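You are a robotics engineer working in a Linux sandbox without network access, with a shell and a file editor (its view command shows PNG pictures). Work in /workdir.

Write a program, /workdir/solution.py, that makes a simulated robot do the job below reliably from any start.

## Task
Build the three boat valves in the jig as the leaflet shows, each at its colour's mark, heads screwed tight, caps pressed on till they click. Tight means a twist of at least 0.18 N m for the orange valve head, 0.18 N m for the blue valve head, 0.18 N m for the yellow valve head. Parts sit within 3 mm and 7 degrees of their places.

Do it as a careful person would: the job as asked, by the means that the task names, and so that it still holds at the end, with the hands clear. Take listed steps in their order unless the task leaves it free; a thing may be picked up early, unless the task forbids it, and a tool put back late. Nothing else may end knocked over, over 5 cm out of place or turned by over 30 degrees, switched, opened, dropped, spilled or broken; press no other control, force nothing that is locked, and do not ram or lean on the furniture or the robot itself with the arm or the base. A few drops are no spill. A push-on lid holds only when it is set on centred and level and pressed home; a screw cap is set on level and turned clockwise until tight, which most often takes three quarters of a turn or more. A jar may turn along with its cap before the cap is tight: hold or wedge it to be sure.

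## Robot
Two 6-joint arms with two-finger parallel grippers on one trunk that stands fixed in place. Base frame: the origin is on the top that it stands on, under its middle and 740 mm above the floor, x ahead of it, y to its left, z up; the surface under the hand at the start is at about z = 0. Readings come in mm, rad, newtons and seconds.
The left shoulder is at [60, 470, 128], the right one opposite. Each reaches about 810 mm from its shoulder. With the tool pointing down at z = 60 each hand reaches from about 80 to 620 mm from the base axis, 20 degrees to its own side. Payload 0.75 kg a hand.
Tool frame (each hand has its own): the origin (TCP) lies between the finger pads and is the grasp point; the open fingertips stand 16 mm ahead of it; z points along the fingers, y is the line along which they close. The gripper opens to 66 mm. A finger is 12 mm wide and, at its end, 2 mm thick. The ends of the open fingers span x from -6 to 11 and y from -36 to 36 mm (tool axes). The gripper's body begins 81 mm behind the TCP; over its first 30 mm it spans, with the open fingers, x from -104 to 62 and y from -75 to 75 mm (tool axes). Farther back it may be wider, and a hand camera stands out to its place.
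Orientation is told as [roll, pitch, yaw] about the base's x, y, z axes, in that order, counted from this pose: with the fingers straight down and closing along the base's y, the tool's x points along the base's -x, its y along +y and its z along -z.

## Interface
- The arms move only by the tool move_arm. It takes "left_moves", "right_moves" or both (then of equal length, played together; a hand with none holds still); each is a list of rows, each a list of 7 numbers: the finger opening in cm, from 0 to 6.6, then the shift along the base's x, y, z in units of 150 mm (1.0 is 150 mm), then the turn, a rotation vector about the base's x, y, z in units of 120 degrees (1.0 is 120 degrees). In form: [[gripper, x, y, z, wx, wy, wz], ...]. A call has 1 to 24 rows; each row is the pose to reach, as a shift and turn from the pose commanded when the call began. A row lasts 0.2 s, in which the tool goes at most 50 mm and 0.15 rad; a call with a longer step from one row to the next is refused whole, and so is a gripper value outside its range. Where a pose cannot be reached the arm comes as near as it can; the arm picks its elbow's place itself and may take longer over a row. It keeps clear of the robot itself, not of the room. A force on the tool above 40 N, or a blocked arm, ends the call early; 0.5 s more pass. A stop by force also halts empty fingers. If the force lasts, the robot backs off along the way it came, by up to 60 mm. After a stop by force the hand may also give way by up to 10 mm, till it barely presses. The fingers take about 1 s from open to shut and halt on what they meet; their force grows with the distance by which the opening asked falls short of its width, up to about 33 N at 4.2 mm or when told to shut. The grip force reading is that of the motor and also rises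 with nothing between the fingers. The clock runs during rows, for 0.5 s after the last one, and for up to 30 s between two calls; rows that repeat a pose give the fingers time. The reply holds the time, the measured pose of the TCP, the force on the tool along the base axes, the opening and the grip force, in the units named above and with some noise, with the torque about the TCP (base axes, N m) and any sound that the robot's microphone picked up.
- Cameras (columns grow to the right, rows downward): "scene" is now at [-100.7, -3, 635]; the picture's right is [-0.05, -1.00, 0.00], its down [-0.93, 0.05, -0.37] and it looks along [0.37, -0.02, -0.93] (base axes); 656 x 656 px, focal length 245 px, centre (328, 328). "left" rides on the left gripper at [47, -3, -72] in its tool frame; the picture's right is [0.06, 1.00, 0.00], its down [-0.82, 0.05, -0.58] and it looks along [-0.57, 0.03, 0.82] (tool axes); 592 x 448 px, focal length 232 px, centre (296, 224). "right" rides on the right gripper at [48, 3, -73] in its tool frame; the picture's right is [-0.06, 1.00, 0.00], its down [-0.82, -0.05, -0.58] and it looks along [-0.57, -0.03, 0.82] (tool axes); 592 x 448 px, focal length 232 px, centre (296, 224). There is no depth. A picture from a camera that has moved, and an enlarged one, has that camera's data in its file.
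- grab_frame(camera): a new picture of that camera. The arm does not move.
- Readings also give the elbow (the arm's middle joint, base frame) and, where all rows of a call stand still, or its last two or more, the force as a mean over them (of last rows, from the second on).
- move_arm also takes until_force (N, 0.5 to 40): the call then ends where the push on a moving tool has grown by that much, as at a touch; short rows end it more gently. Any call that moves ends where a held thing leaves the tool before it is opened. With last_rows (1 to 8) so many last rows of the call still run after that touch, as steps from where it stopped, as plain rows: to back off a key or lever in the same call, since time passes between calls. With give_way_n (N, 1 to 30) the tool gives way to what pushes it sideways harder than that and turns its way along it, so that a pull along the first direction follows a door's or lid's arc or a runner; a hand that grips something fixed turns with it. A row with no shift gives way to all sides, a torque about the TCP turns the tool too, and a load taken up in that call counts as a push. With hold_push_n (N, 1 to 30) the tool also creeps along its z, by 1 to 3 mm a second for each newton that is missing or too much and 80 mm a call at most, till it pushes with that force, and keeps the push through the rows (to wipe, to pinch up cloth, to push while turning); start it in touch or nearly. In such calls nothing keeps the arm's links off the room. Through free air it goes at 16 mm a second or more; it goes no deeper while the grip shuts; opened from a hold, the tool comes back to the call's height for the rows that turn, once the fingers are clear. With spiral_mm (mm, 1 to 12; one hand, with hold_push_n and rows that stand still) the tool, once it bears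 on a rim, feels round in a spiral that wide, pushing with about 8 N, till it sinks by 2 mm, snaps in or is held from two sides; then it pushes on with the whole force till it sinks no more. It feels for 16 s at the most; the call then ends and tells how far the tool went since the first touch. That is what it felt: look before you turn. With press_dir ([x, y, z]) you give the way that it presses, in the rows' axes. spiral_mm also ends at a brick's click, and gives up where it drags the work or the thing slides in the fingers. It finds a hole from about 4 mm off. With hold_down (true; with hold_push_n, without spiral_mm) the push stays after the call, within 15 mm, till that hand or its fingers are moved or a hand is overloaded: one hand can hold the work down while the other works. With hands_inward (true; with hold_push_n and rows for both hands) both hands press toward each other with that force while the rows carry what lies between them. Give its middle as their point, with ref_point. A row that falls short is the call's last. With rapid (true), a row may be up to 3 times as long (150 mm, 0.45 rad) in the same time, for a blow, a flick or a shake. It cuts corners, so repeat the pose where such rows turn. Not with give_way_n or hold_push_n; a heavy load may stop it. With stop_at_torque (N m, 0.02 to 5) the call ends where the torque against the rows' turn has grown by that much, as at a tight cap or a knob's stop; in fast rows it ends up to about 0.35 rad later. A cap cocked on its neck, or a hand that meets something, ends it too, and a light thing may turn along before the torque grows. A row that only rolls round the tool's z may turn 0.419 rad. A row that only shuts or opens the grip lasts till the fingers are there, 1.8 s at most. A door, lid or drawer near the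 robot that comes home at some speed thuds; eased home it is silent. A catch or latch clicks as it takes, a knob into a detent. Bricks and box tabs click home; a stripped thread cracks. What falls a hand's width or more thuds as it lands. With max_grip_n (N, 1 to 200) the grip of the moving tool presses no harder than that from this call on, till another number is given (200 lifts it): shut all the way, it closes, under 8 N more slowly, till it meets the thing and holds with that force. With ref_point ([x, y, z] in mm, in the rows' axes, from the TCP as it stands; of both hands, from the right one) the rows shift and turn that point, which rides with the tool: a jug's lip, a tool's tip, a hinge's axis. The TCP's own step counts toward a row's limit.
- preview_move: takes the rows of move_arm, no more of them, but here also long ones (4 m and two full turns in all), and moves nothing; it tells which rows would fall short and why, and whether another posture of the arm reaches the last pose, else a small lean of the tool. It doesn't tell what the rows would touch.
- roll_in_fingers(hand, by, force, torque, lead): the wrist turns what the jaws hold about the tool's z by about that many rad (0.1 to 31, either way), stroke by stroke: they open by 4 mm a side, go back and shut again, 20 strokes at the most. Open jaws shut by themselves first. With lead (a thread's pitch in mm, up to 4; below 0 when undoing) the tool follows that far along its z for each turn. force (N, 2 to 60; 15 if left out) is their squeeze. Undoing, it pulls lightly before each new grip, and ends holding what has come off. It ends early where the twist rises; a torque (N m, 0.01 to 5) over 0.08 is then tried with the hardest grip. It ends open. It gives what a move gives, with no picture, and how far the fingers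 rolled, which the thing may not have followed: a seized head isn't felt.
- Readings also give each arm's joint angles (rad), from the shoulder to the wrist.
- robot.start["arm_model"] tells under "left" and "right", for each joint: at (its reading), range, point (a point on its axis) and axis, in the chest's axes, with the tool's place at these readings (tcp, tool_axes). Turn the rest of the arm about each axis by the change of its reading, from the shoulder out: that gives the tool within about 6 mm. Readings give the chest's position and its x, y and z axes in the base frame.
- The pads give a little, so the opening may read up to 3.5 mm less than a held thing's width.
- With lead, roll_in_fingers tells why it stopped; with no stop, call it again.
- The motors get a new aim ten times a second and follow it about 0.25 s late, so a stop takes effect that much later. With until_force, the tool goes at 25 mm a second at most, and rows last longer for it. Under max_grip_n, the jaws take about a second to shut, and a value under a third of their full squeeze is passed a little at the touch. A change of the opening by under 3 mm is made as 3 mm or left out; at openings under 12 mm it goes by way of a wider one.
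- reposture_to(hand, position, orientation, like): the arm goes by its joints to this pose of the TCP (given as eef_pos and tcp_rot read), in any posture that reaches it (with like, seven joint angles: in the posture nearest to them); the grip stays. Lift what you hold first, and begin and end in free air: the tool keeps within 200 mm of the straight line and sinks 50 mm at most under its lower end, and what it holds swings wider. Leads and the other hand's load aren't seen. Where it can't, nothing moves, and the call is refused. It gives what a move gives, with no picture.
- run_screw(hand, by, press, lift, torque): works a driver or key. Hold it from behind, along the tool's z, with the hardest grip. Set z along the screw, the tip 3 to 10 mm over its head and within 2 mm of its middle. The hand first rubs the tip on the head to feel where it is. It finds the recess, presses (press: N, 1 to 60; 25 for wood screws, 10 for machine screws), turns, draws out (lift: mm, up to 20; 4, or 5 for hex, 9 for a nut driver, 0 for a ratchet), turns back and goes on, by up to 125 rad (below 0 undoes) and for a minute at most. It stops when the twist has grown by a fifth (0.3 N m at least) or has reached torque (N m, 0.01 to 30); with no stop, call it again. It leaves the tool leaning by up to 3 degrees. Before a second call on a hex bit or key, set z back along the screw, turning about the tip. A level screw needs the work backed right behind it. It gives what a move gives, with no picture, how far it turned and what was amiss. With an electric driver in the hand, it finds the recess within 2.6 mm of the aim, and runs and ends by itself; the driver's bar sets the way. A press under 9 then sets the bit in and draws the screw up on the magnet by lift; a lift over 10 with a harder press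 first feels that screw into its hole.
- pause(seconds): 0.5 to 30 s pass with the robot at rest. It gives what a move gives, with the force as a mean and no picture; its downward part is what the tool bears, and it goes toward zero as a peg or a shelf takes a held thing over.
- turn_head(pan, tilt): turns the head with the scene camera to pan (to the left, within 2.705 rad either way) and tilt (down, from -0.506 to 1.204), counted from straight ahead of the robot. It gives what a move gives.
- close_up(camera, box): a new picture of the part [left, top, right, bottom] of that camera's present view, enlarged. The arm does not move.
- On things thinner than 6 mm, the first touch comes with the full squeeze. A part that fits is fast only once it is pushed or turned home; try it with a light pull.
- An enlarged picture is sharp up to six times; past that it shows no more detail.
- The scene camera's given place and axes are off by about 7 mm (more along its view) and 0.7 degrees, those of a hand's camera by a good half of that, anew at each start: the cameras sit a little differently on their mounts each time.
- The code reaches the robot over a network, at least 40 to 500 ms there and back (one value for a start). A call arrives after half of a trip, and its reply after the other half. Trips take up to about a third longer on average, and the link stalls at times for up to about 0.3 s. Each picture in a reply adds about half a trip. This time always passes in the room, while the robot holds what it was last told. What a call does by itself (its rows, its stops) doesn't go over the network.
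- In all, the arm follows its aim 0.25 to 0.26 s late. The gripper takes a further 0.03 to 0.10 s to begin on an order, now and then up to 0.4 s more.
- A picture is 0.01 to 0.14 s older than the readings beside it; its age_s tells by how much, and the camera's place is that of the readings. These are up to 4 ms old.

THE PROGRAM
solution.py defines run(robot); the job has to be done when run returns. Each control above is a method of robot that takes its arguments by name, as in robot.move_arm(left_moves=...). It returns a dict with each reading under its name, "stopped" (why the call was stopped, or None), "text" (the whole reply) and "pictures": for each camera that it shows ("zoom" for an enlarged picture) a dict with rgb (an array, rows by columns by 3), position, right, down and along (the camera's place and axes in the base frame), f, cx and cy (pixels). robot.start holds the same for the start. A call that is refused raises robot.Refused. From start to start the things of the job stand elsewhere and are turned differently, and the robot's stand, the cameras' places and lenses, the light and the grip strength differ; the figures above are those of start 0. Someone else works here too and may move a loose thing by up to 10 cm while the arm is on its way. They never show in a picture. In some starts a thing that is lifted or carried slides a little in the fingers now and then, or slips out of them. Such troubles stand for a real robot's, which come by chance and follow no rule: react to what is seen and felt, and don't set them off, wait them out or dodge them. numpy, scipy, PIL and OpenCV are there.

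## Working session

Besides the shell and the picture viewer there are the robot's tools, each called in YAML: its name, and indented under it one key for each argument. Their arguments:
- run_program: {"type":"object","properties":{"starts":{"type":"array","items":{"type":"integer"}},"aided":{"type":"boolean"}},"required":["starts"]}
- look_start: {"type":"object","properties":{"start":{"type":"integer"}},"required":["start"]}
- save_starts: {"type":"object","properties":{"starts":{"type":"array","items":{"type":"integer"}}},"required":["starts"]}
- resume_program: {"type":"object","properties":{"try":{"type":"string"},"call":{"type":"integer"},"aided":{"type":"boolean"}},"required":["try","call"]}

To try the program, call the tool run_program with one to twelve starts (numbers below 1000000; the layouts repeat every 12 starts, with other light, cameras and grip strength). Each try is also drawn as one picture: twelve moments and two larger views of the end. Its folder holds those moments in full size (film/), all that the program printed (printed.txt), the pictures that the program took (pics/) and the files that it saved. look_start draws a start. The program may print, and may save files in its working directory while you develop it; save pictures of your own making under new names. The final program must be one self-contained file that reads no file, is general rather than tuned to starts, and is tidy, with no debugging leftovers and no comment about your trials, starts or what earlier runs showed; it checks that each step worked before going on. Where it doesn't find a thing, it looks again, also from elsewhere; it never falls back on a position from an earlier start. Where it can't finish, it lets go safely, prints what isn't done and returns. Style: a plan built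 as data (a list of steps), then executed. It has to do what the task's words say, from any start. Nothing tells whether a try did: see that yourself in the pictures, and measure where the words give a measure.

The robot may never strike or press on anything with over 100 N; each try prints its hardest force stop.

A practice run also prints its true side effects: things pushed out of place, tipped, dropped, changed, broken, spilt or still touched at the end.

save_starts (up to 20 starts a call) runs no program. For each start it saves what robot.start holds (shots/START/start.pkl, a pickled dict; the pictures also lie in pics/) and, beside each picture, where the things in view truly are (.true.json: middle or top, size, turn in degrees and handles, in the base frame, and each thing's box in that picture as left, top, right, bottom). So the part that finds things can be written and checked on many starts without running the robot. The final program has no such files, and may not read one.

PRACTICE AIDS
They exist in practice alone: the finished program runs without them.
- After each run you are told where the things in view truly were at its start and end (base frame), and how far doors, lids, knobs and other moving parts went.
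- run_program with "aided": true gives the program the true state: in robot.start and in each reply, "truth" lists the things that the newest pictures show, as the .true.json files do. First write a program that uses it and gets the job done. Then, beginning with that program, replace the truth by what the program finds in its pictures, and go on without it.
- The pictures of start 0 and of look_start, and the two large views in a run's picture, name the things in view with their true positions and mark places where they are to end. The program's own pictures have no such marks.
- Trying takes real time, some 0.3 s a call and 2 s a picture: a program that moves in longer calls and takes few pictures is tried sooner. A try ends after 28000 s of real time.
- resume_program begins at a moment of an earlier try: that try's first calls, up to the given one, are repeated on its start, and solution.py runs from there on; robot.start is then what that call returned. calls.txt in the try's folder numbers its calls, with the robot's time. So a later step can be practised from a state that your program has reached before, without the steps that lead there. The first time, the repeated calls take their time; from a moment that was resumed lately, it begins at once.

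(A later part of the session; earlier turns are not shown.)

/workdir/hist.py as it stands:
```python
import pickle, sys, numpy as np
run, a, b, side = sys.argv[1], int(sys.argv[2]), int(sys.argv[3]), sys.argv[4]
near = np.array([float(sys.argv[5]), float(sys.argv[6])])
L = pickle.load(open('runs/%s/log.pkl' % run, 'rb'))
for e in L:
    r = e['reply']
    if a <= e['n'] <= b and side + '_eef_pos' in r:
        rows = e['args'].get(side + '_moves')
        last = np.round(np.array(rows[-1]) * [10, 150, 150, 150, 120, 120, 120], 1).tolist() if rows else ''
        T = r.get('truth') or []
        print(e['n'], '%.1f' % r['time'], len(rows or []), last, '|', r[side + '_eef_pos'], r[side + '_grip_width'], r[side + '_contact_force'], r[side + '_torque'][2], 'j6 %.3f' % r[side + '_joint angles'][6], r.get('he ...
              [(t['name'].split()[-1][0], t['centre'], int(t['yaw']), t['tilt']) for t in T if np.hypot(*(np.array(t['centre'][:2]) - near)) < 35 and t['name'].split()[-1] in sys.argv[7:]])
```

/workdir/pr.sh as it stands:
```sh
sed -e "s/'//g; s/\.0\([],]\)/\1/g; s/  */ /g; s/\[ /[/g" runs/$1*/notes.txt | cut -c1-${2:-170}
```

run_program:
  starts: [200,206]
  aided: true

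```text
start 200: the program ran to its end; ended at 549 s after 419 calls; force stops 0; side effects: none; picture: runs/042_start200/film.png
truly, at the start (base frame, mm): orange valve base middle [381.0, 403.0, 17.0], turned 173.0 degrees; white poppet middle [296.0, 124.0, 13.0], turned -118.0 degrees; black seal middle [-43.0, 215.0, 4.0], turned -61.0 degrees; blue valve base middle [146.0, 114.0, 17.0], turned 141.0 degrees; white poppet middle [140.0, 243.0, 13.0], turned 97.0 degrees; black seal middle [225.0, 415.0, 4.0], turned 92.0 degrees; yellow valve base middle [307.0, -88.0, 17.0], turned 176.0 degrees; white poppet middle [201.0, 343.0, 13.0], turned -19.0 degrees; black seal middle [413.0, 213.0, 4.0], turned 21.0 degrees; orange valve head middle [323.0, -263.0, 14.0], turned -159.0 degrees; orange dust cap middle [193.0, -502.0, 8.0], turned -56.0 degrees; blue valve head middle [58.0, -265.0, 14.0], turned -152.0 degrees; blue dust cap middle [228.0, -321.0, 8.0], turned -101.0 degrees; yellow valve head middle [142.0, -308.0, 14.0], turned -103.0 degrees; yellow dust cap middle [190.0, -384.0, 8.0], turned -4.0 degrees; leaflet middle [508.0, -144.0, 133.0], turned -82.0 degrees
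truly, at the end (base frame, mm): orange valve base middle [170.0, -5.0, 30.0], turned 90.0 degrees; white poppet middle [296.0, 124.0, 13.0], turned -118.0 degrees; black seal middle [-43.0, 215.0, 4.0], turned -61.0 degrees; blue valve base middle [169.0, -100.0, 30.0], turned 90.0 degrees; white poppet middle [140.0, 243.0, 13.0], turned 97.0 degrees; black seal middle [225.0, 415.0, 4.0], turned 92.0 degrees; yellow valve base middle [169.0, -195.0, 30.0], turned 91.0 degrees; white poppet middle [201.0, 343.0, 13.0], turned -19.0 degrees; black seal middle [413.0, 213.0, 4.0], turned 21.0 degrees; orange valve head middle [323.0, -263.0, 14.0], turned -159.0 degrees; orange dust cap middle [193.0, -502.0, 8.0], turned -56.0 degrees; blue valve head middle [58.0, -265.0, 14.0], turned -152.0 degrees; blue dust cap middle [228.0, -321.0, 8.0], turned -101.0 degrees; yellow valve head middle [142.0, -308.0, 14.0], turned -103.0 degrees; yellow dust cap middle [190.0, -384.0, 8.0], turned -4.0 degrees; leaflet middle [508.0, -144.0, 133.0], turned -82.0 degrees
The yellow valve's base, attempt 1: the yellow base does not go into place
The yellow valve's base, attempt 2: the yellow base does not go into place
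The yellow valve's base, attempt 3: the yellow base does not go into place
The yellow valve's base, attempt 4: the yellow base does not go into place
The yellow valve's base, attempt 5: the yellow base is not where it was calls 419 real 616

start 206: the program ran to its end; ended at 292 s after 179 calls; force stops 0; side effects: none; picture: runs/042_start206/film.png
truly, at the start (base frame, mm): orange valve base middle [382.0, 276.0, 17.0], turned -100.0 degrees; white poppet middle [399.0, 415.0, 13.0], turned 161.0 degrees; black seal middle [91.0, -32.0, 4.0], turned 149.0 degrees; blue valve base middle [383.0, -41.0, 17.0], turned -83.0 degrees; white poppet middle [234.0, 326.0, 13.0], turned -1.0 degrees; black seal middle [204.0, 264.0, 4.0], turned -75.0 degrees; yellow valve base middle [358.0, 77.0, 17.0], turned 100.0 degrees; white poppet middle [141.0, 133.0, 13.0], turned -99.0 degrees; black seal middle [203.0, 485.0, 4.0], turned 132.0 degrees; orange valve head middle [412.0, -151.0, 14.0], turned -31.0 degrees; orange dust cap middle [360.0, -398.0, 8.0], turned 108.0 degrees; blue valve head middle [191.0, -181.0, 14.0], turned 107.0 degrees; blue dust cap middle [587.0, -304.0, 8.0], turned 35.0 degrees; yellow valve head middle [420.0, -252.0, 14.0], turned -90.0 degrees; yellow dust cap middle [164.0, -334.0, 8.0], turned -152.0 degrees; leaflet middle [602.0, -10.0, 133.0], turned -84.0 degrees
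truly, at the end (base frame, mm): orange valve base middle [270.0, 95.0, 30.0], turned -90.0 degrees; white poppet middle [399.0, 415.0, 13.0], turned 161.0 degrees; black seal middle [91.0, -32.0, 4.0], turned 149.0 degrees; blue valve base middle [270.0, 0.0, 30.0], turned -90.0 degrees; white poppet middle [234.0, 326.0, 13.0], turned -1.0 degrees; black seal middle [204.0, 264.0, 4.0], turned -75.0 degrees; yellow valve base middle [271.0, -95.0, 30.0], turned 90.0 degrees; white poppet middle [141.0, 133.0, 13.0], turned -99.0 degrees; black seal middle [203.0, 485.0, 4.0], turned 132.0 degrees; orange valve head middle [412.0, -151.0, 14.0], turned -31.0 degrees; orange dust cap middle [360.0, -398.0, 8.0], turned 108.0 degrees; blue valve head middle [191.0, -181.0, 14.0], turned 107.0 degrees; blue dust cap middle [587.0, -304.0, 8.0], turned 35.0 degrees; yellow valve head middle [420.0, -252.0, 14.0], turned -90.0 degrees; yellow dust cap middle [164.0, -334.0, 8.0], turned -152.0 degrees; leaflet middle [602.0, -10.0, 133.0], turned -84.0 degrees
 calls 179 real 293
```

```bash
cd /workdir && cp old/solution_041.py solution.py; ls -d runs/042*
```

```text
runs/042_start200
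runs/042_start206
```

```bash
cd /workdir && sh pr.sh 042_start200 210 | sed -n '/^left offsets/,/^loose/p' | cut -c1-200; sh pr.sh 042_start200 210 | awk '/===== base yellow/{f=1} f' | grep -v "preview\|flipped\|survey\|patches\|travel\|tips\|gripped\|held change" | cut -c1-190 | head -90; echo ------; sh pr.sh 042_start206 210 | awk '/===== base yellow/{f=1} f' | grep -v "preview\|flipped\|survey\|patches\|travel" | cut -c1-190 | head -24
```

```text
left offsets [0.57 0.06 0.03 0.36 0.75 -0.37] mount [-0.67 1.42 4.02 -0.01 0.22 0.16] play [3. 11. 6. 2.2 1.5 1.5]
right offsets [1.32 -0.04 0.27 0.06 0.78 0.1 ] mount [2.84 -0.22 1.99 -0.03 -0.39 0.01] play [3. 11. 6. 2.2 1.5 1.5]
scene [-1.33 7.4 5.11 0.11 -0.39 0.28] jig [161.89 -100.75 0.08 0.06]
leaflet (array([413.61, -160. ]), np.float64(8.4)) rail 635.0
loose [(yellow base, [298, -88]), (blue cap, [220, -321]), (yellow head, [135, -309]), (blue head, [50, -266]), (orange head, [314, -263]), (white poppet, [132, 242]), (blue base, [138, 112]), (yellow
[163] ===== base yellow
[164] fetch yellow base right True slant 0
[166] #32 0.93 yellow base sup 0.84 n 189 [295.71 -83.81 -0.52] yaw -4.4 tilt 0.4 TRUE [307, -88, 17] yaw 176.0 tilt 0 err [-11.39 4.11 -0.52]
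[168] #33 0.98 yellow base sup 0.82 n 222 [294.91 -83.93 -0.01] yaw -4.2 tilt 0.2 TRUE [307, -88, 17] yaw 176.0 tilt 0 err [-12.12 4.04 -0.01]
[173] press 2.0/0/-1/2.1 1.3/0/-0/1.7 1.2/0/-1/1.4 0.2/0/-1/0.2
[176] #34 held yellow base sup 0.77 n 213 [294.97 -83.46 -0.44] yaw -4.2 tilt 0.1 TRUE [307, -88, 17] yaw 176.0 tilt 0 err [-12.05 4.52 -0.44]
[181] #35 held yellow base sup 0.89 n 212 [161.25 -200.64 35.05] yaw 90.3 tilt 0.6 TRUE [170, -199, 52] yaw -90.0 tilt 1 err [-8.72 -1.46 0.05]
[181] #36 jig sup 0.91 n 132 [160.95 -101.72 0.09] yaw 0.1 tilt 0.1 
[181] jig off [-1.43 -1.33 -0.18 0.03 0.07 -0. ]
[185] press 2.8/0/-2/1.0 1.0/0/-1/1.3 0.1/0/-0/0.9
[190] press 7.7/0/5/1.2 7.4/4/5/1.4 6.7/7/6/1.6 5.9/10/7/2.6 5.7/14/10/2.7
[191] set yellow base 5.679602267063288
The yellow valves base, attempt 1: the yellow base does not go into place
[194] spot [300. -165.] 1.9090959104164224e-06
[205] press 14.0/0/0/0.8 11.6/0/-0/1.5 8.7/0/-2/1.6 7.6/0/-0/0.8 5.7/0/-0/0.7 3.8/0/0/0.4 2.8/2/4/0.2 2.7/5/11/0.3
[214] fetch yellow base right True slant 0
[216] #37 0.95 yellow base sup 0.81 n 186 [299.64 -165.7 -0.99] yaw 165.9 tilt 0.2 TRUE [309, -170, 17] yaw 166.0 tilt 0 err [-9.41 4.26 -0.99]
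[218] #38 0.97 yellow base sup 0.84 n 219 [299.18 -165.77 -0.33] yaw 165.7 tilt 0.4 TRUE [309, -170, 17] yaw 166.0 tilt 0 err [-9.93 4.15 -0.33]
[222] press 4.6/0/1/0.2 2.6/0/-0/0.5 -0.1/0/-2/1.7
[225] #39 held yellow base sup 0.78 n 207 [298.39 -164.99 -0.65] yaw 166.0 tilt 0.0 TRUE [309, -169, 17] yaw 166.0 tilt 0 err [-10.61 4.01 -0.65]
[230] #40 held yellow base sup 0.88 n 207 [160.13 -199.92 33.88] yaw -89.6 tilt 0.7 TRUE [169, -199, 51] yaw -90.0 tilt 1 err [-8.87 -0.73 -0.12]
[230] #41 jig sup 0.89 n 137 [160.65 -101.77 0.44] yaw 0.1 tilt 0.1 
[230] jig off [-1.68 -1.37 0.01 0.09 0.07 0.01]
[234] press 3.0/0/-3/1.6 1.7/0/-1/0.6 -0.2/0/-2/1.6
[241] press 4.9/0/1/1.0 3.3/0/0/0.9 1.5/0/-0/0.6 0.7/0/-0/0.5 -0.5/0/-2/0.6
[246] press 7.4/0/4/0.9 7.0/4/3/1.4 6.9/8/4/1.5 6.9/13/6/1.5 6.8/17/9/1.5
[247] set yellow base 6.770956324394099
The yellow valves base, attempt 2: the yellow base does not go into place
[250] spot [300. -165.] 2.9575586669421963e-06
[259] press 9.4/0/-1/0.7 8.0/0/-1/0.7 5.5/0/-0/0.6 3.9/0/0/0.1 3.4/2/3/0.2 3.3/5/8/0.2
[268] fetch yellow base right True slant 0
[270] #42 0.95 yellow base sup 0.77 n 181 [298.87 -166.97 -0.69] yaw 0.2 tilt 0.5 TRUE [309, -171, 17] yaw 180.0 tilt 0 err [-10.25 3.97 -0.69]
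[272] #43 0.97 yellow base sup 0.80 n 228 [298.32 -166.45 -0.46] yaw -0.0 tilt 0.2 TRUE [309, -171, 17] yaw 180.0 tilt 0 err [-10.72 4.51 -0.46]
[277] press 4.4/0/1/1.1 2.4/0/0/1.4 0.6/0/-1/1.5 0.2/0/-0/0.7
[280] #44 held yellow base sup 0.80 n 216 [298.42 -166.39 -0.57] yaw 0.2 tilt 0.2 TRUE [308, -171, 17] yaw 180.0 tilt 0 err [-9.66 4.61 -0.57]
[285] #45 held yellow base sup 0.84 n 216 [162.65 -199.78 35.63] yaw 90.3 tilt 0.9 TRUE [172, -198, 53] yaw -90.0 tilt 1 err [-9.33 -1.51 -0.38]
[285] #46 jig sup 0.76 n 138 [160.5 -101.87 0.06] yaw 0.0 tilt 0.1 
[285] jig off [-1.88 -1.44 -0.37 0.07 0.08 -0.03]
[289] press 3.2/0/0/1.4 2.0/0/0/1.5 0.2/0/-1/0.7
[293] press 8.0/0/1/0.2 7.3/3/6/0.9 6.8/7/7/1.1 6.0/9/7/1.1
[294] set yellow base 6.033576457416089
The yellow valves base, attempt 3: the yellow base does not go into place
[297] spot [300. -165.] 1.2074182697257333e-06
[306] press 8.3/0/-2/1.8 5.8/0/-1/0.6 4.2/0/-0/0.5 4.0/3/3/0.5 3.3/5/4/0.7 2.2/6/10/1.5
[315] fetch yellow base right True slant 0
[317] #47 0.95 yellow base sup 0.77 n 179 [297.84 -166.64 -0.46] yaw -0.2 tilt 0.2 TRUE [307, -170, 17] yaw 180.0 tilt 0 err [-9.22 3.37 -0.46]
[319] #48 0.97 yellow base sup 0.79 n 224 [297.45 -166.18 -0.16] yaw -0.5 tilt 0.2 TRUE [307, -170, 17] yaw 180.0 tilt 0 err [-9.59 3.79 -0.16]
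[325] press 5.3/0/-1/0.7 4.0/0/0/0.8 2.3/0/0/0.5 0.6/0/0/0.8 0.0/0/-0/0.8
[328] #49 held yellow base sup 0.80 n 214 [297.57 -165.94 -0.42] yaw -0.1 tilt 0.3 TRUE [308, -170, 17] yaw 179.0 tilt 0 err [-10.52 4.07 -0.42]
[333] #50 held yellow base sup 0.89 n 215 [160.97 -199.19 34.65] yaw 90.1 tilt 0.6 TRUE [170, -198, 52] yaw -90.0 tilt 1 err [-9.08 -1.03 -0.36]
[333] #51 jig sup 0.78 n 153 [160.38 -101.9 0.22] yaw 0.1 tilt 0.1 
[333] jig off [-1.93 -1.46 -0.2 0.05 0.06 0. ]
[340] press 3.7/0/-4/0.9 1.5/0/-2/1.5 1.6/0/-3/1.1 1.0/0/-3/0.7 1.1/0/-0/1.0 -0.5/0/-1/1.2
[344] press 8.3/0/-2/0.8 7.7/3/4/0.5 6.9/6/6/0.8 5.7/8/8/1.1
[345] set yellow base 5.706708307115555
The yellow valves base, attempt 4: the yellow base does not go into place
[348] spot [300. -165.] 4.26886823125797e-06
[358] press 10.5/0/0/0.2 8.0/0/0/0.4 5.1/0/-0/0.1 4.3/2/2/0.4 3.8/4/3/0.4 2.7/6/4/0.3 2.2/8/11/0.5
[367] fetch yellow base right True slant 0
[369] #52 0.00 yellow base sup 0.00 n 165 [303.9 -151.75 0. ] yaw -0.0 tilt 0.0 TRUE [372, -199, 17] yaw -173.0 tilt 0 err [-68.1 47.25 0. ]
The yellow valves base, attempt 5: the yellow base is not where it was
[377] fetch yellow base right True slant 0
[380] #53 0.89 yellow base sup 0.80 n 182 [362.56 -194.59 -1.39] yaw 7.1 tilt 0.4 TRUE [372, -199, 17] yaw -173.0 tilt 0 err [-9.43 4.29 -1.39]
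[382] #54 0.96 yellow base sup 0.82 n 230 [362.21 -194.38 -0.67] yaw 7.3 tilt 0.4 TRUE [372, -199, 17] yaw -173.0 tilt 0 err [-9.85 4.52 -0.67]
[386] press 2.8/0/-0/0.7 1.4/0/1/0.2 0.0/0/2/0.7
[389] #55 held yellow base sup 0.77 n 206 [360.51 -194.55 -0.68] yaw 6.6 tilt 0.3 TRUE [371, -199, 17] yaw -173.0 tilt 0 err [-10.48 4.36 -0.68]
[394] #56 held yellow base sup 0.80 n 207 [163.28 -197.81 34.29] yaw -90.0 tilt 0.6 TRUE [171, -199, 51] yaw 90.0 tilt 0 err [-7.69 1.36 0.28]
[394] #57 jig sup 0.97 n 265 [161.52 -99.21 0.9 ] yaw 0.1 tilt 0.4 
[394] jig off [-0.63 1.36 1.11 -0.36 0.05 0.07]
[400] press 3.9/0/-0/1.4 3.0/0/-0/1.2 1.3/0/1/1.9 0.5/0/-1/1.1 -0.9/0/-3/1.2
[409] press 7.9/0/-2/0.6 7.0/0/-2/0.7 5.1/0/-1/1.5 3.0/0/-1/0.7 1.6/0/-0/0.6 0.5/0/-1/0.4 0.3/0/0/0.4
[415] press 8.4/0/0/0.5 6.3/0/1/0.6 4.9/0/-0/0.8 2.8/0/-1/0.8 0.9/0/-0/0.5 -0.9/0/0/0.2
[415] set yellow base -0.9259849448007174
[419] #58 jig sup 0.92 n 264 [161.83 -99.3 0.27] yaw 0.1 tilt 0.2 
[419] jig off [-0.33 1.23 0.15 -0.16 0.19 0.04]
[419] #59 yellow base sup 0.85 n 203 [161.36 -194.09 13.53] yaw 90.4 tilt 0.2 TRUE [169, -195, 30] yaw 91.0 tilt 0 err [-7.6 0.95 0.53]
[419] base off [-0.67 0.17 -0.01 0. -0.05 0.34]
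------
[109] ===== base yellow
[110] fetch yellow base right False slant 16
[112] #30 0.90 yellow base sup 0.86 n 214 [351.74 81.32 0.76] yaw 100.1 tilt 0.5 TRUE [358, 77, 17] yaw 100.0 tilt 0 err [-6.38 4.23 0.76]
[114] #31 0.96 yellow base sup 0.77 n 253 [352.17 80.82 0.6 ] yaw 100.0 tilt 0.2 TRUE [358, 77, 17] yaw 100.0 tilt 0 err [-5.9 3.8 0.6]
[129] press 10.2/0/-3/0.3 10.5/0/-2/0.3 10.2/0/-1/0.1 11.7/0/-2/0.8 11.9/0/-2/0.7 13.9/0/-2/1.9 10.0/0/-1/0.7 10.0/0/-0/0.1 9.5/0/0/2.0 7.7/0/-2/0.1 6.5/0/-0/0.2 3.9/0/-1/0.7 4.0/0/-1/1.3 0.
[131] gripped 33.8 22.7
[132] #32 held yellow base sup 0.76 n 237 [351.62 81.4 0.48] yaw 101.5 tilt 0.2 TRUE [357, 78, 17] yaw 101.0 tilt 0 err [-5.43 3.45 0.48]
[132] held change [0.14 -0.28 0.13 -0.16 0.04 -1.65] 33.8
[132] tips [0.29 -0.17 23.33]
[135] spot [315. -225.] 1.4787793334710982e-06
[142] press 8.9/0/-0/0.7 7.2/0/0/0.5 5.3/0/1/0.1 4.8/2/9/0.6
[147] fetch yellow base right True slant 0
[149] #33 0.98 yellow base sup 0.86 n 194 [314.86 -223.4 0.46] yaw 105.2 tilt 0.4 TRUE [317, -226, 17] yaw 105.0 tilt 0 err [-2.26 2.59 0.46]
[151] #34 0.98 yellow base sup 0.81 n 225 [314.95 -223.47 0.66] yaw 105.1 tilt 0.4 TRUE [317, -226, 17] yaw 105.0 tilt 0 err [-2.16 2.56 0.66]
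[156] press 3.2/0/-1/1.2 2.2/0/-0/0.8 1.2/0/0/1.8 -0.3/0/-1/0.6
[158] gripped 33.8 22.4
[159] #35 held yellow base sup 0.82 n 217 [314.11 -222.19 0.39] yaw 104.8 tilt 0.1 TRUE [316, -225, 17] yaw 105.0 tilt 0 err [-1.92 2.8 0.39]
[159] held change [0.17 -0.29 -0.17 0.17 -0.01 0.34] 33.8
[159] tips [0.06 0.33 23.2 ]
[164] #36 held yellow base sup 0.70 n 218 [267.2 -92.85 35.49] yaw 90.1 tilt 0.5 TRUE [270, -95, 53] yaw 90.0 tilt 0 err [-2.88 2.28 -0.51]
[164] held change [0.01 -0.07 -0.25 0.12 -0.24 0.09] 33.8
[164] #37 jig sup 0.96 n 253 [266.47 1.69 0.23] yaw 0.1 tilt 0.3 
[164] jig off [0.52 0.28 0.34 -0.26 0.09 -0. ]
[169] press 4.9/0/-2/0.9 2.4/0/-1/1.1 0.4/0/-1/0.4 -1.1/0/-2/0.4
```

```bash
cd /workdir && python3 hist.py 042_start200 182 191 right 170 -195 base | cut -c1-230; echo; python3 hist.py 042_start200 238 247 right 170 -195 base | cut -c1-230; echo; python3 hist.py 042_start200 286 294 right 170 -195 base | cut -c1-230;  echo; python3 hist.py 042_start200 338 345 right 170 -195 base | cut -c1-230; echo; python3 hist.py 042_start200 407 416 right 170 -195 base | cut -c1-230
```

```text
182 250.6 3 [0.0, -0.6, 3.5, -6.9, 0.7, 0.1, -0.5] | [167.7, -192.3, 68.7] 34.0 [0.8, 0.1, 1.6] 0.07 j6 -1.478  [('b', [171.0, -195.0, 45.0], -90, 0)]
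183 251.8 3 [0.0, 0.0, -2.3, 2.8, 0.6, -0.5, 0.1] | [166.4, -194.5, 65.5] 34.0 [0.8, 3.6, -0.7] -0.01 j6 -1.475  [('b', [169.0, -198.0, 42.0], -90, 0)]
184 253.0 3 [0.0, 0.8, -1.7, -6.3, -0.7, 0.3, -0.2] | [166.1, -196.1, 63.7] 34.0 [0.0, 0.4, 0.8] 0.04 j6 -1.478  [('b', [169.0, -199.0, 40.0], -90, 0)]
185 254.2 3 [0.0, 0.6, 0.6, -1.1, 0.1, -0.1, -0.1] | [167.9, -195.2, 62.8] 34.0 [0.0, -0.2, 1.2] -0.01 j6 -1.470  [('b', [171.0, -198.0, 39.0], -90, 0)]
186 255.4 3 [0.0, -1.9, 0.3, -2.0, -0.1, 0.3, 0.5] | [166.1, -194.5, 60.4] 34.0 [-0.4, -1.1, 6.1] 0.0 j6 -1.473  [('b', [169.0, -198.0, 37.0], -90, 0)]
187 256.6 3 [0.0, 1.0, -0.6, -2.4, 0.0, 0.0, -0.2] | [166.2, -194.1, 60.1] 34.0 [-1.2, -1.3, 6.1] 0.04 j6 -1.477  [('b', [169.0, -197.0, 37.0], -90, 0)]
188 257.8 3 [0.0, -0.6, -3.0, -2.0, -0.7, 0.3, -0.2] | [166.3, -193.8, 59.4] 34.0 [0.7, 3.7, 7.4] 0.01 j6 -1.484  [('b', [169.0, -197.0, 36.0], -90, 1)]
189 259.1 3 [0.0, 0.0, -1.3, -2.0, -0.3, -0.0, -0.1] | [166.4, -192.7, 58.6] 34.0 [-0.5, 4.7, 8.5] 0.03 j6 -1.487  [('b', [169.0, -196.0, 35.0], -90, 0)]
190 260.3 3 [0.0, -0.1, -1.9, -2.0, -0.5, -0.0, -0.1] | [166.3, -192.6, 58.4] 34.0 [2.0, 6.8, 11.7] 0.0 j6 -1.477  [('b', [169.0, -196.0, 35.0], -90, 0)]
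191 261.3 2 [0.0, 1.1, 5.7, 5.9, 1.5, -0.4, 0.0] | [166.3, -192.6, 58.4] 34.0 [0.8, 6.3, 3.5] 0.02 j6 -1.477  [('b', [169.0, -196.0, 35.0], -90, 0)]

238 322.4 3 [0.0, -0.1, 0.7, -1.3, 0.2, -0.1, 0.0] | [168.0, -196.8, 66.8] 33.8 [0.8, 0.7, 1.5] -0.04 j6 -1.381  [('b', [170.0, -200.0, 42.0], -90, 0)]
239 323.6 3 [0.0, -0.1, 0.6, -1.5, -0.0, 0.0, 0.1] | [167.9, -196.5, 65.0] 33.8 [0.0, -0.5, 1.4] -0.02 j6 -1.381  [('b', [170.0, -200.0, 41.0], -90, 0)]
240 324.8 3 [0.0, -0.1, 0.4, -1.6, 0.1, -0.0, 0.1] | [167.9, -196.4, 64.2] 33.8 [0.5, 1.5, 1.2] 0.0 j6 -1.389  [('b', [170.0, -199.0, 40.0], -90, 0)]
241 326.0 3 [0.0, 1.0, 2.9, 1.4, 0.4, -0.1, -0.3] | [167.3, -195.9, 63.0] 33.8 [0.1, -1.2, -0.1] 0.04 j6 -1.386  [('b', [169.0, -198.0, 39.0], -90, 0)]
242 327.2 3 [0.0, -0.5, -2.6, -3.9, -0.4, 0.1, -0.2] | [167.8, -195.0, 60.9] 33.8 [-0.2, 0.9, 5.1] 0.02 j6 -1.384  [('b', [169.0, -198.0, 37.0], -90, 1)]
243 328.4 3 [0.0, -0.0, -0.4, -2.1, -0.2, -0.0, 0.0] | [168.0, -194.5, 60.5] 33.8 [-0.1, 1.8, 4.1] 0.04 j6 -1.384  [('b', [170.0, -197.0, 37.0], -90, 1)]
244 329.6 3 [0.0, -0.9, -2.9, -2.0, -0.9, 0.2, 0.0] | [167.7, -194.4, 60.4] 33.8 [1.1, 4.6, 5.1] -0.01 j6 -1.375  [('b', [170.0, -197.0, 36.0], -90, 1)]
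245 330.9 3 [0.0, -0.6, -2.3, -2.0, -0.6, 0.2, 0.1] | [167.6, -194.4, 60.4] 33.8 [1.5, 6.9, 7.8] -0.01 j6 -1.375  [('b', [170.0, -197.0, 36.0], -90, 1)]
246 332.1 3 [0.0, -0.5, -2.2, -1.9, -0.6, 0.2, 0.1] | [167.5, -194.4, 60.3] 33.8 [2.6, 8.2, 10.2] -0.08 j6 -1.375  [('b', [170.0, -197.0, 36.0], -90, 1)]
247 333.1 2 [0.0, 1.9, 6.6, 7.2, 1.8, -0.6, -0.2] | [167.5, -194.3, 60.3] 33.8 [0.8, 5.1, 6.0] -0.02 j6 -1.375  [('b', [170.0, -197.0, 36.0], -90, 1)]

286 383.4 4 [0.0, -4.1, 2.9, -7.5, 1.1, 0.2, -0.2] | [166.9, -193.3, 69.1] 34.0 [0.9, 0.7, 2.1] 0.04 j6 -1.159  [('b', [170.0, -198.0, 45.0], -90, 0)]
287 384.6 3 [0.0, -0.7, -1.0, -1.5, -0.1, -0.0, -0.1] | [165.0, -194.9, 66.6] 34.0 [0.2, 0.2, 1.7] 0.03 j6 -1.157  [('b', [168.0, -199.0, 42.0], -90, 0)]
288 385.8 3 [0.0, 1.7, 0.1, -1.8, 0.1, -0.0, -0.3] | [164.8, -194.7, 65.5] 34.0 [-0.6, 0.5, 1.7] 0.02 j6 -1.155  [('b', [168.0, -199.0, 41.0], -90, 0)]
289 387.0 3 [0.0, 2.1, 2.6, 0.4, 0.3, -0.2, -0.0] | [165.8, -194.8, 63.6] 34.0 [-0.8, -1.9, 0.8] -0.01 j6 -1.147  [('b', [169.0, -199.0, 39.0], -90, 0)]
290 388.2 3 [0.0, -0.8, -1.7, -3.7, -0.3, 0.2, 0.4] | [166.4, -194.1, 61.4] 34.0 [-0.4, -0.4, 2.5] -0.02 j6 -1.161  [('b', [170.0, -199.0, 37.0], -90, 0)]
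291 389.4 3 [0.0, -0.2, -0.1, -2.0, 0.2, 0.0, -0.4] | [166.3, -193.3, 60.8] 34.2 [-0.9, -0.8, 7.2] 0.04 j6 -1.161  [('b', [170.0, -198.0, 36.0], -90, 2)]
292 390.6 3 [0.0, -0.8, -2.4, -2.0, -0.5, 0.2, -0.1] | [166.4, -193.1, 60.3] 34.2 [1.5, 3.4, 8.4] 0.02 j6 -1.157  [('b', [170.0, -198.0, 36.0], -90, 2)]
293 391.8 3 [0.0, -0.5, -1.6, -2.0, -0.4, 0.1, -0.1] | [166.7, -193.2, 59.5] 34.2 [2.6, 5.7, 8.8] 0.0 j6 -1.147  [('b', [170.0, -198.0, 36.0], -91, 3)]
294 392.9 2 [0.0, 1.5, 3.9, 4.1, 1.0, -0.4, -0.3] | [166.8, -193.3, 59.5] 34.2 [0.1, 1.8, 3.9] -0.01 j6 -1.148  [('b', [170.0, -198.0, 36.0], -91, 3)]

338 449.2 3 [0.0, 0.3, 0.7, -1.0, 0.0, -0.0, 0.1] | [165.9, -195.2, 64.3] 34.0 [-2.2, -2.5, -1.1] 0.0 j6 -1.155  [('b', [168.0, -199.0, 40.0], -90, 0)]
339 450.4 3 [0.0, 0.5, -2.3, -2.4, -0.3, 0.1, -0.1] | [166.3, -193.8, 64.4] 34.0 [1.3, 1.2, 1.4] -0.02 j6 -1.155  [('b', [169.0, -198.0, 40.0], -90, 0)]
340 451.6 3 [0.0, -0.0, -1.1, -0.8, -0.3, 0.1, 0.0] | [167.6, -195.2, 62.8] 34.0 [-1.4, -0.8, 0.5] -0.01 j6 -1.162  [('b', [170.0, -199.0, 39.0], -90, 0)]
341 452.8 3 [0.0, -1.9, 1.2, -2.0, -0.0, 0.0, -0.0] | [165.8, -195.2, 61.6] 34.0 [0.1, -1.0, -0.8] 0.01 j6 -1.157  [('b', [169.0, -199.0, 38.0], -90, 0)]
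342 454.1 3 [0.0, 1.4, -0.1, -1.7, 0.1, -0.0, -0.2] | [166.2, -195.2, 61.0] 34.0 [-1.8, -2.9, 5.6] -0.01 j6 -1.157  [('b', [169.0, -199.0, 37.0], -90, 0)]
343 455.2 3 [0.0, -0.7, -1.9, -2.0, -0.5, 0.2, 0.0] | [166.7, -194.0, 60.2] 34.2 [-0.2, 1.5, 7.8] 0.04 j6 -1.157  [('b', [169.0, -198.0, 36.0], -90, 1)]
344 456.5 3 [0.0, -0.4, -1.1, -2.0, -0.3, 0.1, 0.0] | [166.7, -193.7, 59.0] 34.2 [0.0, 1.9, 9.9] 0.01 j6 -1.157  [('b', [170.0, -198.0, 36.0], -90, 3)]
345 457.5 2 [0.0, 1.2, 3.4, 3.4, 0.9, -0.3, 0.0] | [166.8, -193.8, 58.9] 34.2 [-0.1, 0.1, 1.9] 0.03 j6 -1.161  [('b', [170.0, -198.0, 36.0], -90, 3)]

407 535.4 3 [0.0, -0.8, 1.0, -1.7, 0.1, -0.0, 0.2] | [169.7, -192.8, 66.6] 33.8 [0.4, 0.4, 1.1] -0.02 j6 1.052  [('b', [170.0, -195.0, 42.0], 90, 0)]
408 536.6 3 [0.0, -0.4, 0.2, -1.5, 0.0, -0.0, 0.1] | [169.5, -192.8, 65.5] 33.8 [0.2, 1.4, 0.2] 0.01 j6 1.052  [('b', [170.0, -195.0, 41.0], 90, 0)]
409 537.8 3 [0.0, -0.2, 0.2, -0.3, 0.0, -0.0, 0.1] | [169.2, -192.9, 65.3] 33.8 [0.0, 1.5, 2.0] 0.04 j6 1.054  [('b', [170.0, -195.0, 41.0], 90, 0)]
410 539.0 3 [0.0, -0.0, 0.3, -2.0, 0.1, -0.0, 0.2] | [169.1, -193.0, 63.4] 33.8 [0.2, -0.5, 1.6] 0.01 j6 1.047  [('b', [170.0, -195.0, 39.0], 91, 0)]
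411 540.2 3 [0.0, 0.0, 0.3, -2.0, 0.1, -0.0, -0.3] | [169.6, -192.1, 61.3] 33.8 [0.1, -0.3, 2.2] 0.01 j6 1.045  [('b', [170.0, -195.0, 37.0], 91, 0)]
412 541.4 3 [0.0, -0.3, -0.3, -2.0, 0.0, -0.0, -0.2] | [169.6, -191.9, 60.0] 33.8 [0.2, 1.3, 1.1] -0.03 j6 1.059  [('b', [170.0, -194.0, 36.0], 90, 0)]
413 542.6 3 [0.0, 0.1, -0.6, -1.8, -0.1, 0.2, 0.1] | [168.8, -193.2, 57.8] 33.8 [1.0, 0.9, 0.8] -0.01 j6 1.063  [('b', [169.0, -196.0, 34.0], 90, 0)]
414 543.9 3 [0.0, 0.3, 0.4, -2.1, 0.1, 0.1, 0.3] | [168.9, -192.1, 55.9] 33.8 [0.5, -0.2, 1.2] -0.01 j6 1.054  [('b', [170.0, -195.0, 32.0], 90, 0)]
415 545.0 3 [0.0, 0.2, -0.3, -0.8, -0.1, 0.1, -0.1] | [169.0, -192.4, 54.1] 33.8 [-1.5, -1.0, 1.5] -0.01 j6 1.040  [('b', [169.0, -195.0, 30.0], 91, 0)]
416 545.9 1 [0.0, 0.5, 2.3, 4.4, 0.7, -0.3, 0.0] | [169.0, -192.4, 54.2] 33.8 [0.4, -0.4, -2.6] 0.0 j6 1.042  [('b', [169.0, -195.0, 30.0], 91, 0)]
```

```bash
cd /workdir && cmp solution.py old/solution_041.py; wc -l solution.py old/solution_041.py src/*.py; ls runs | tail -5
```

```text
  1942 solution.py
  1942 old/solution_041.py
   190 src/a_geom.py
   411 src/b_vision.py
   266 src/c_arm.py
   185 src/d_room.py
   251 src/e_look.py
   678 src/f_work.py
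   102 src/z_dev.py
  5967 total
041_start209
041_start210
041_start211
042_start200
042_start206
```

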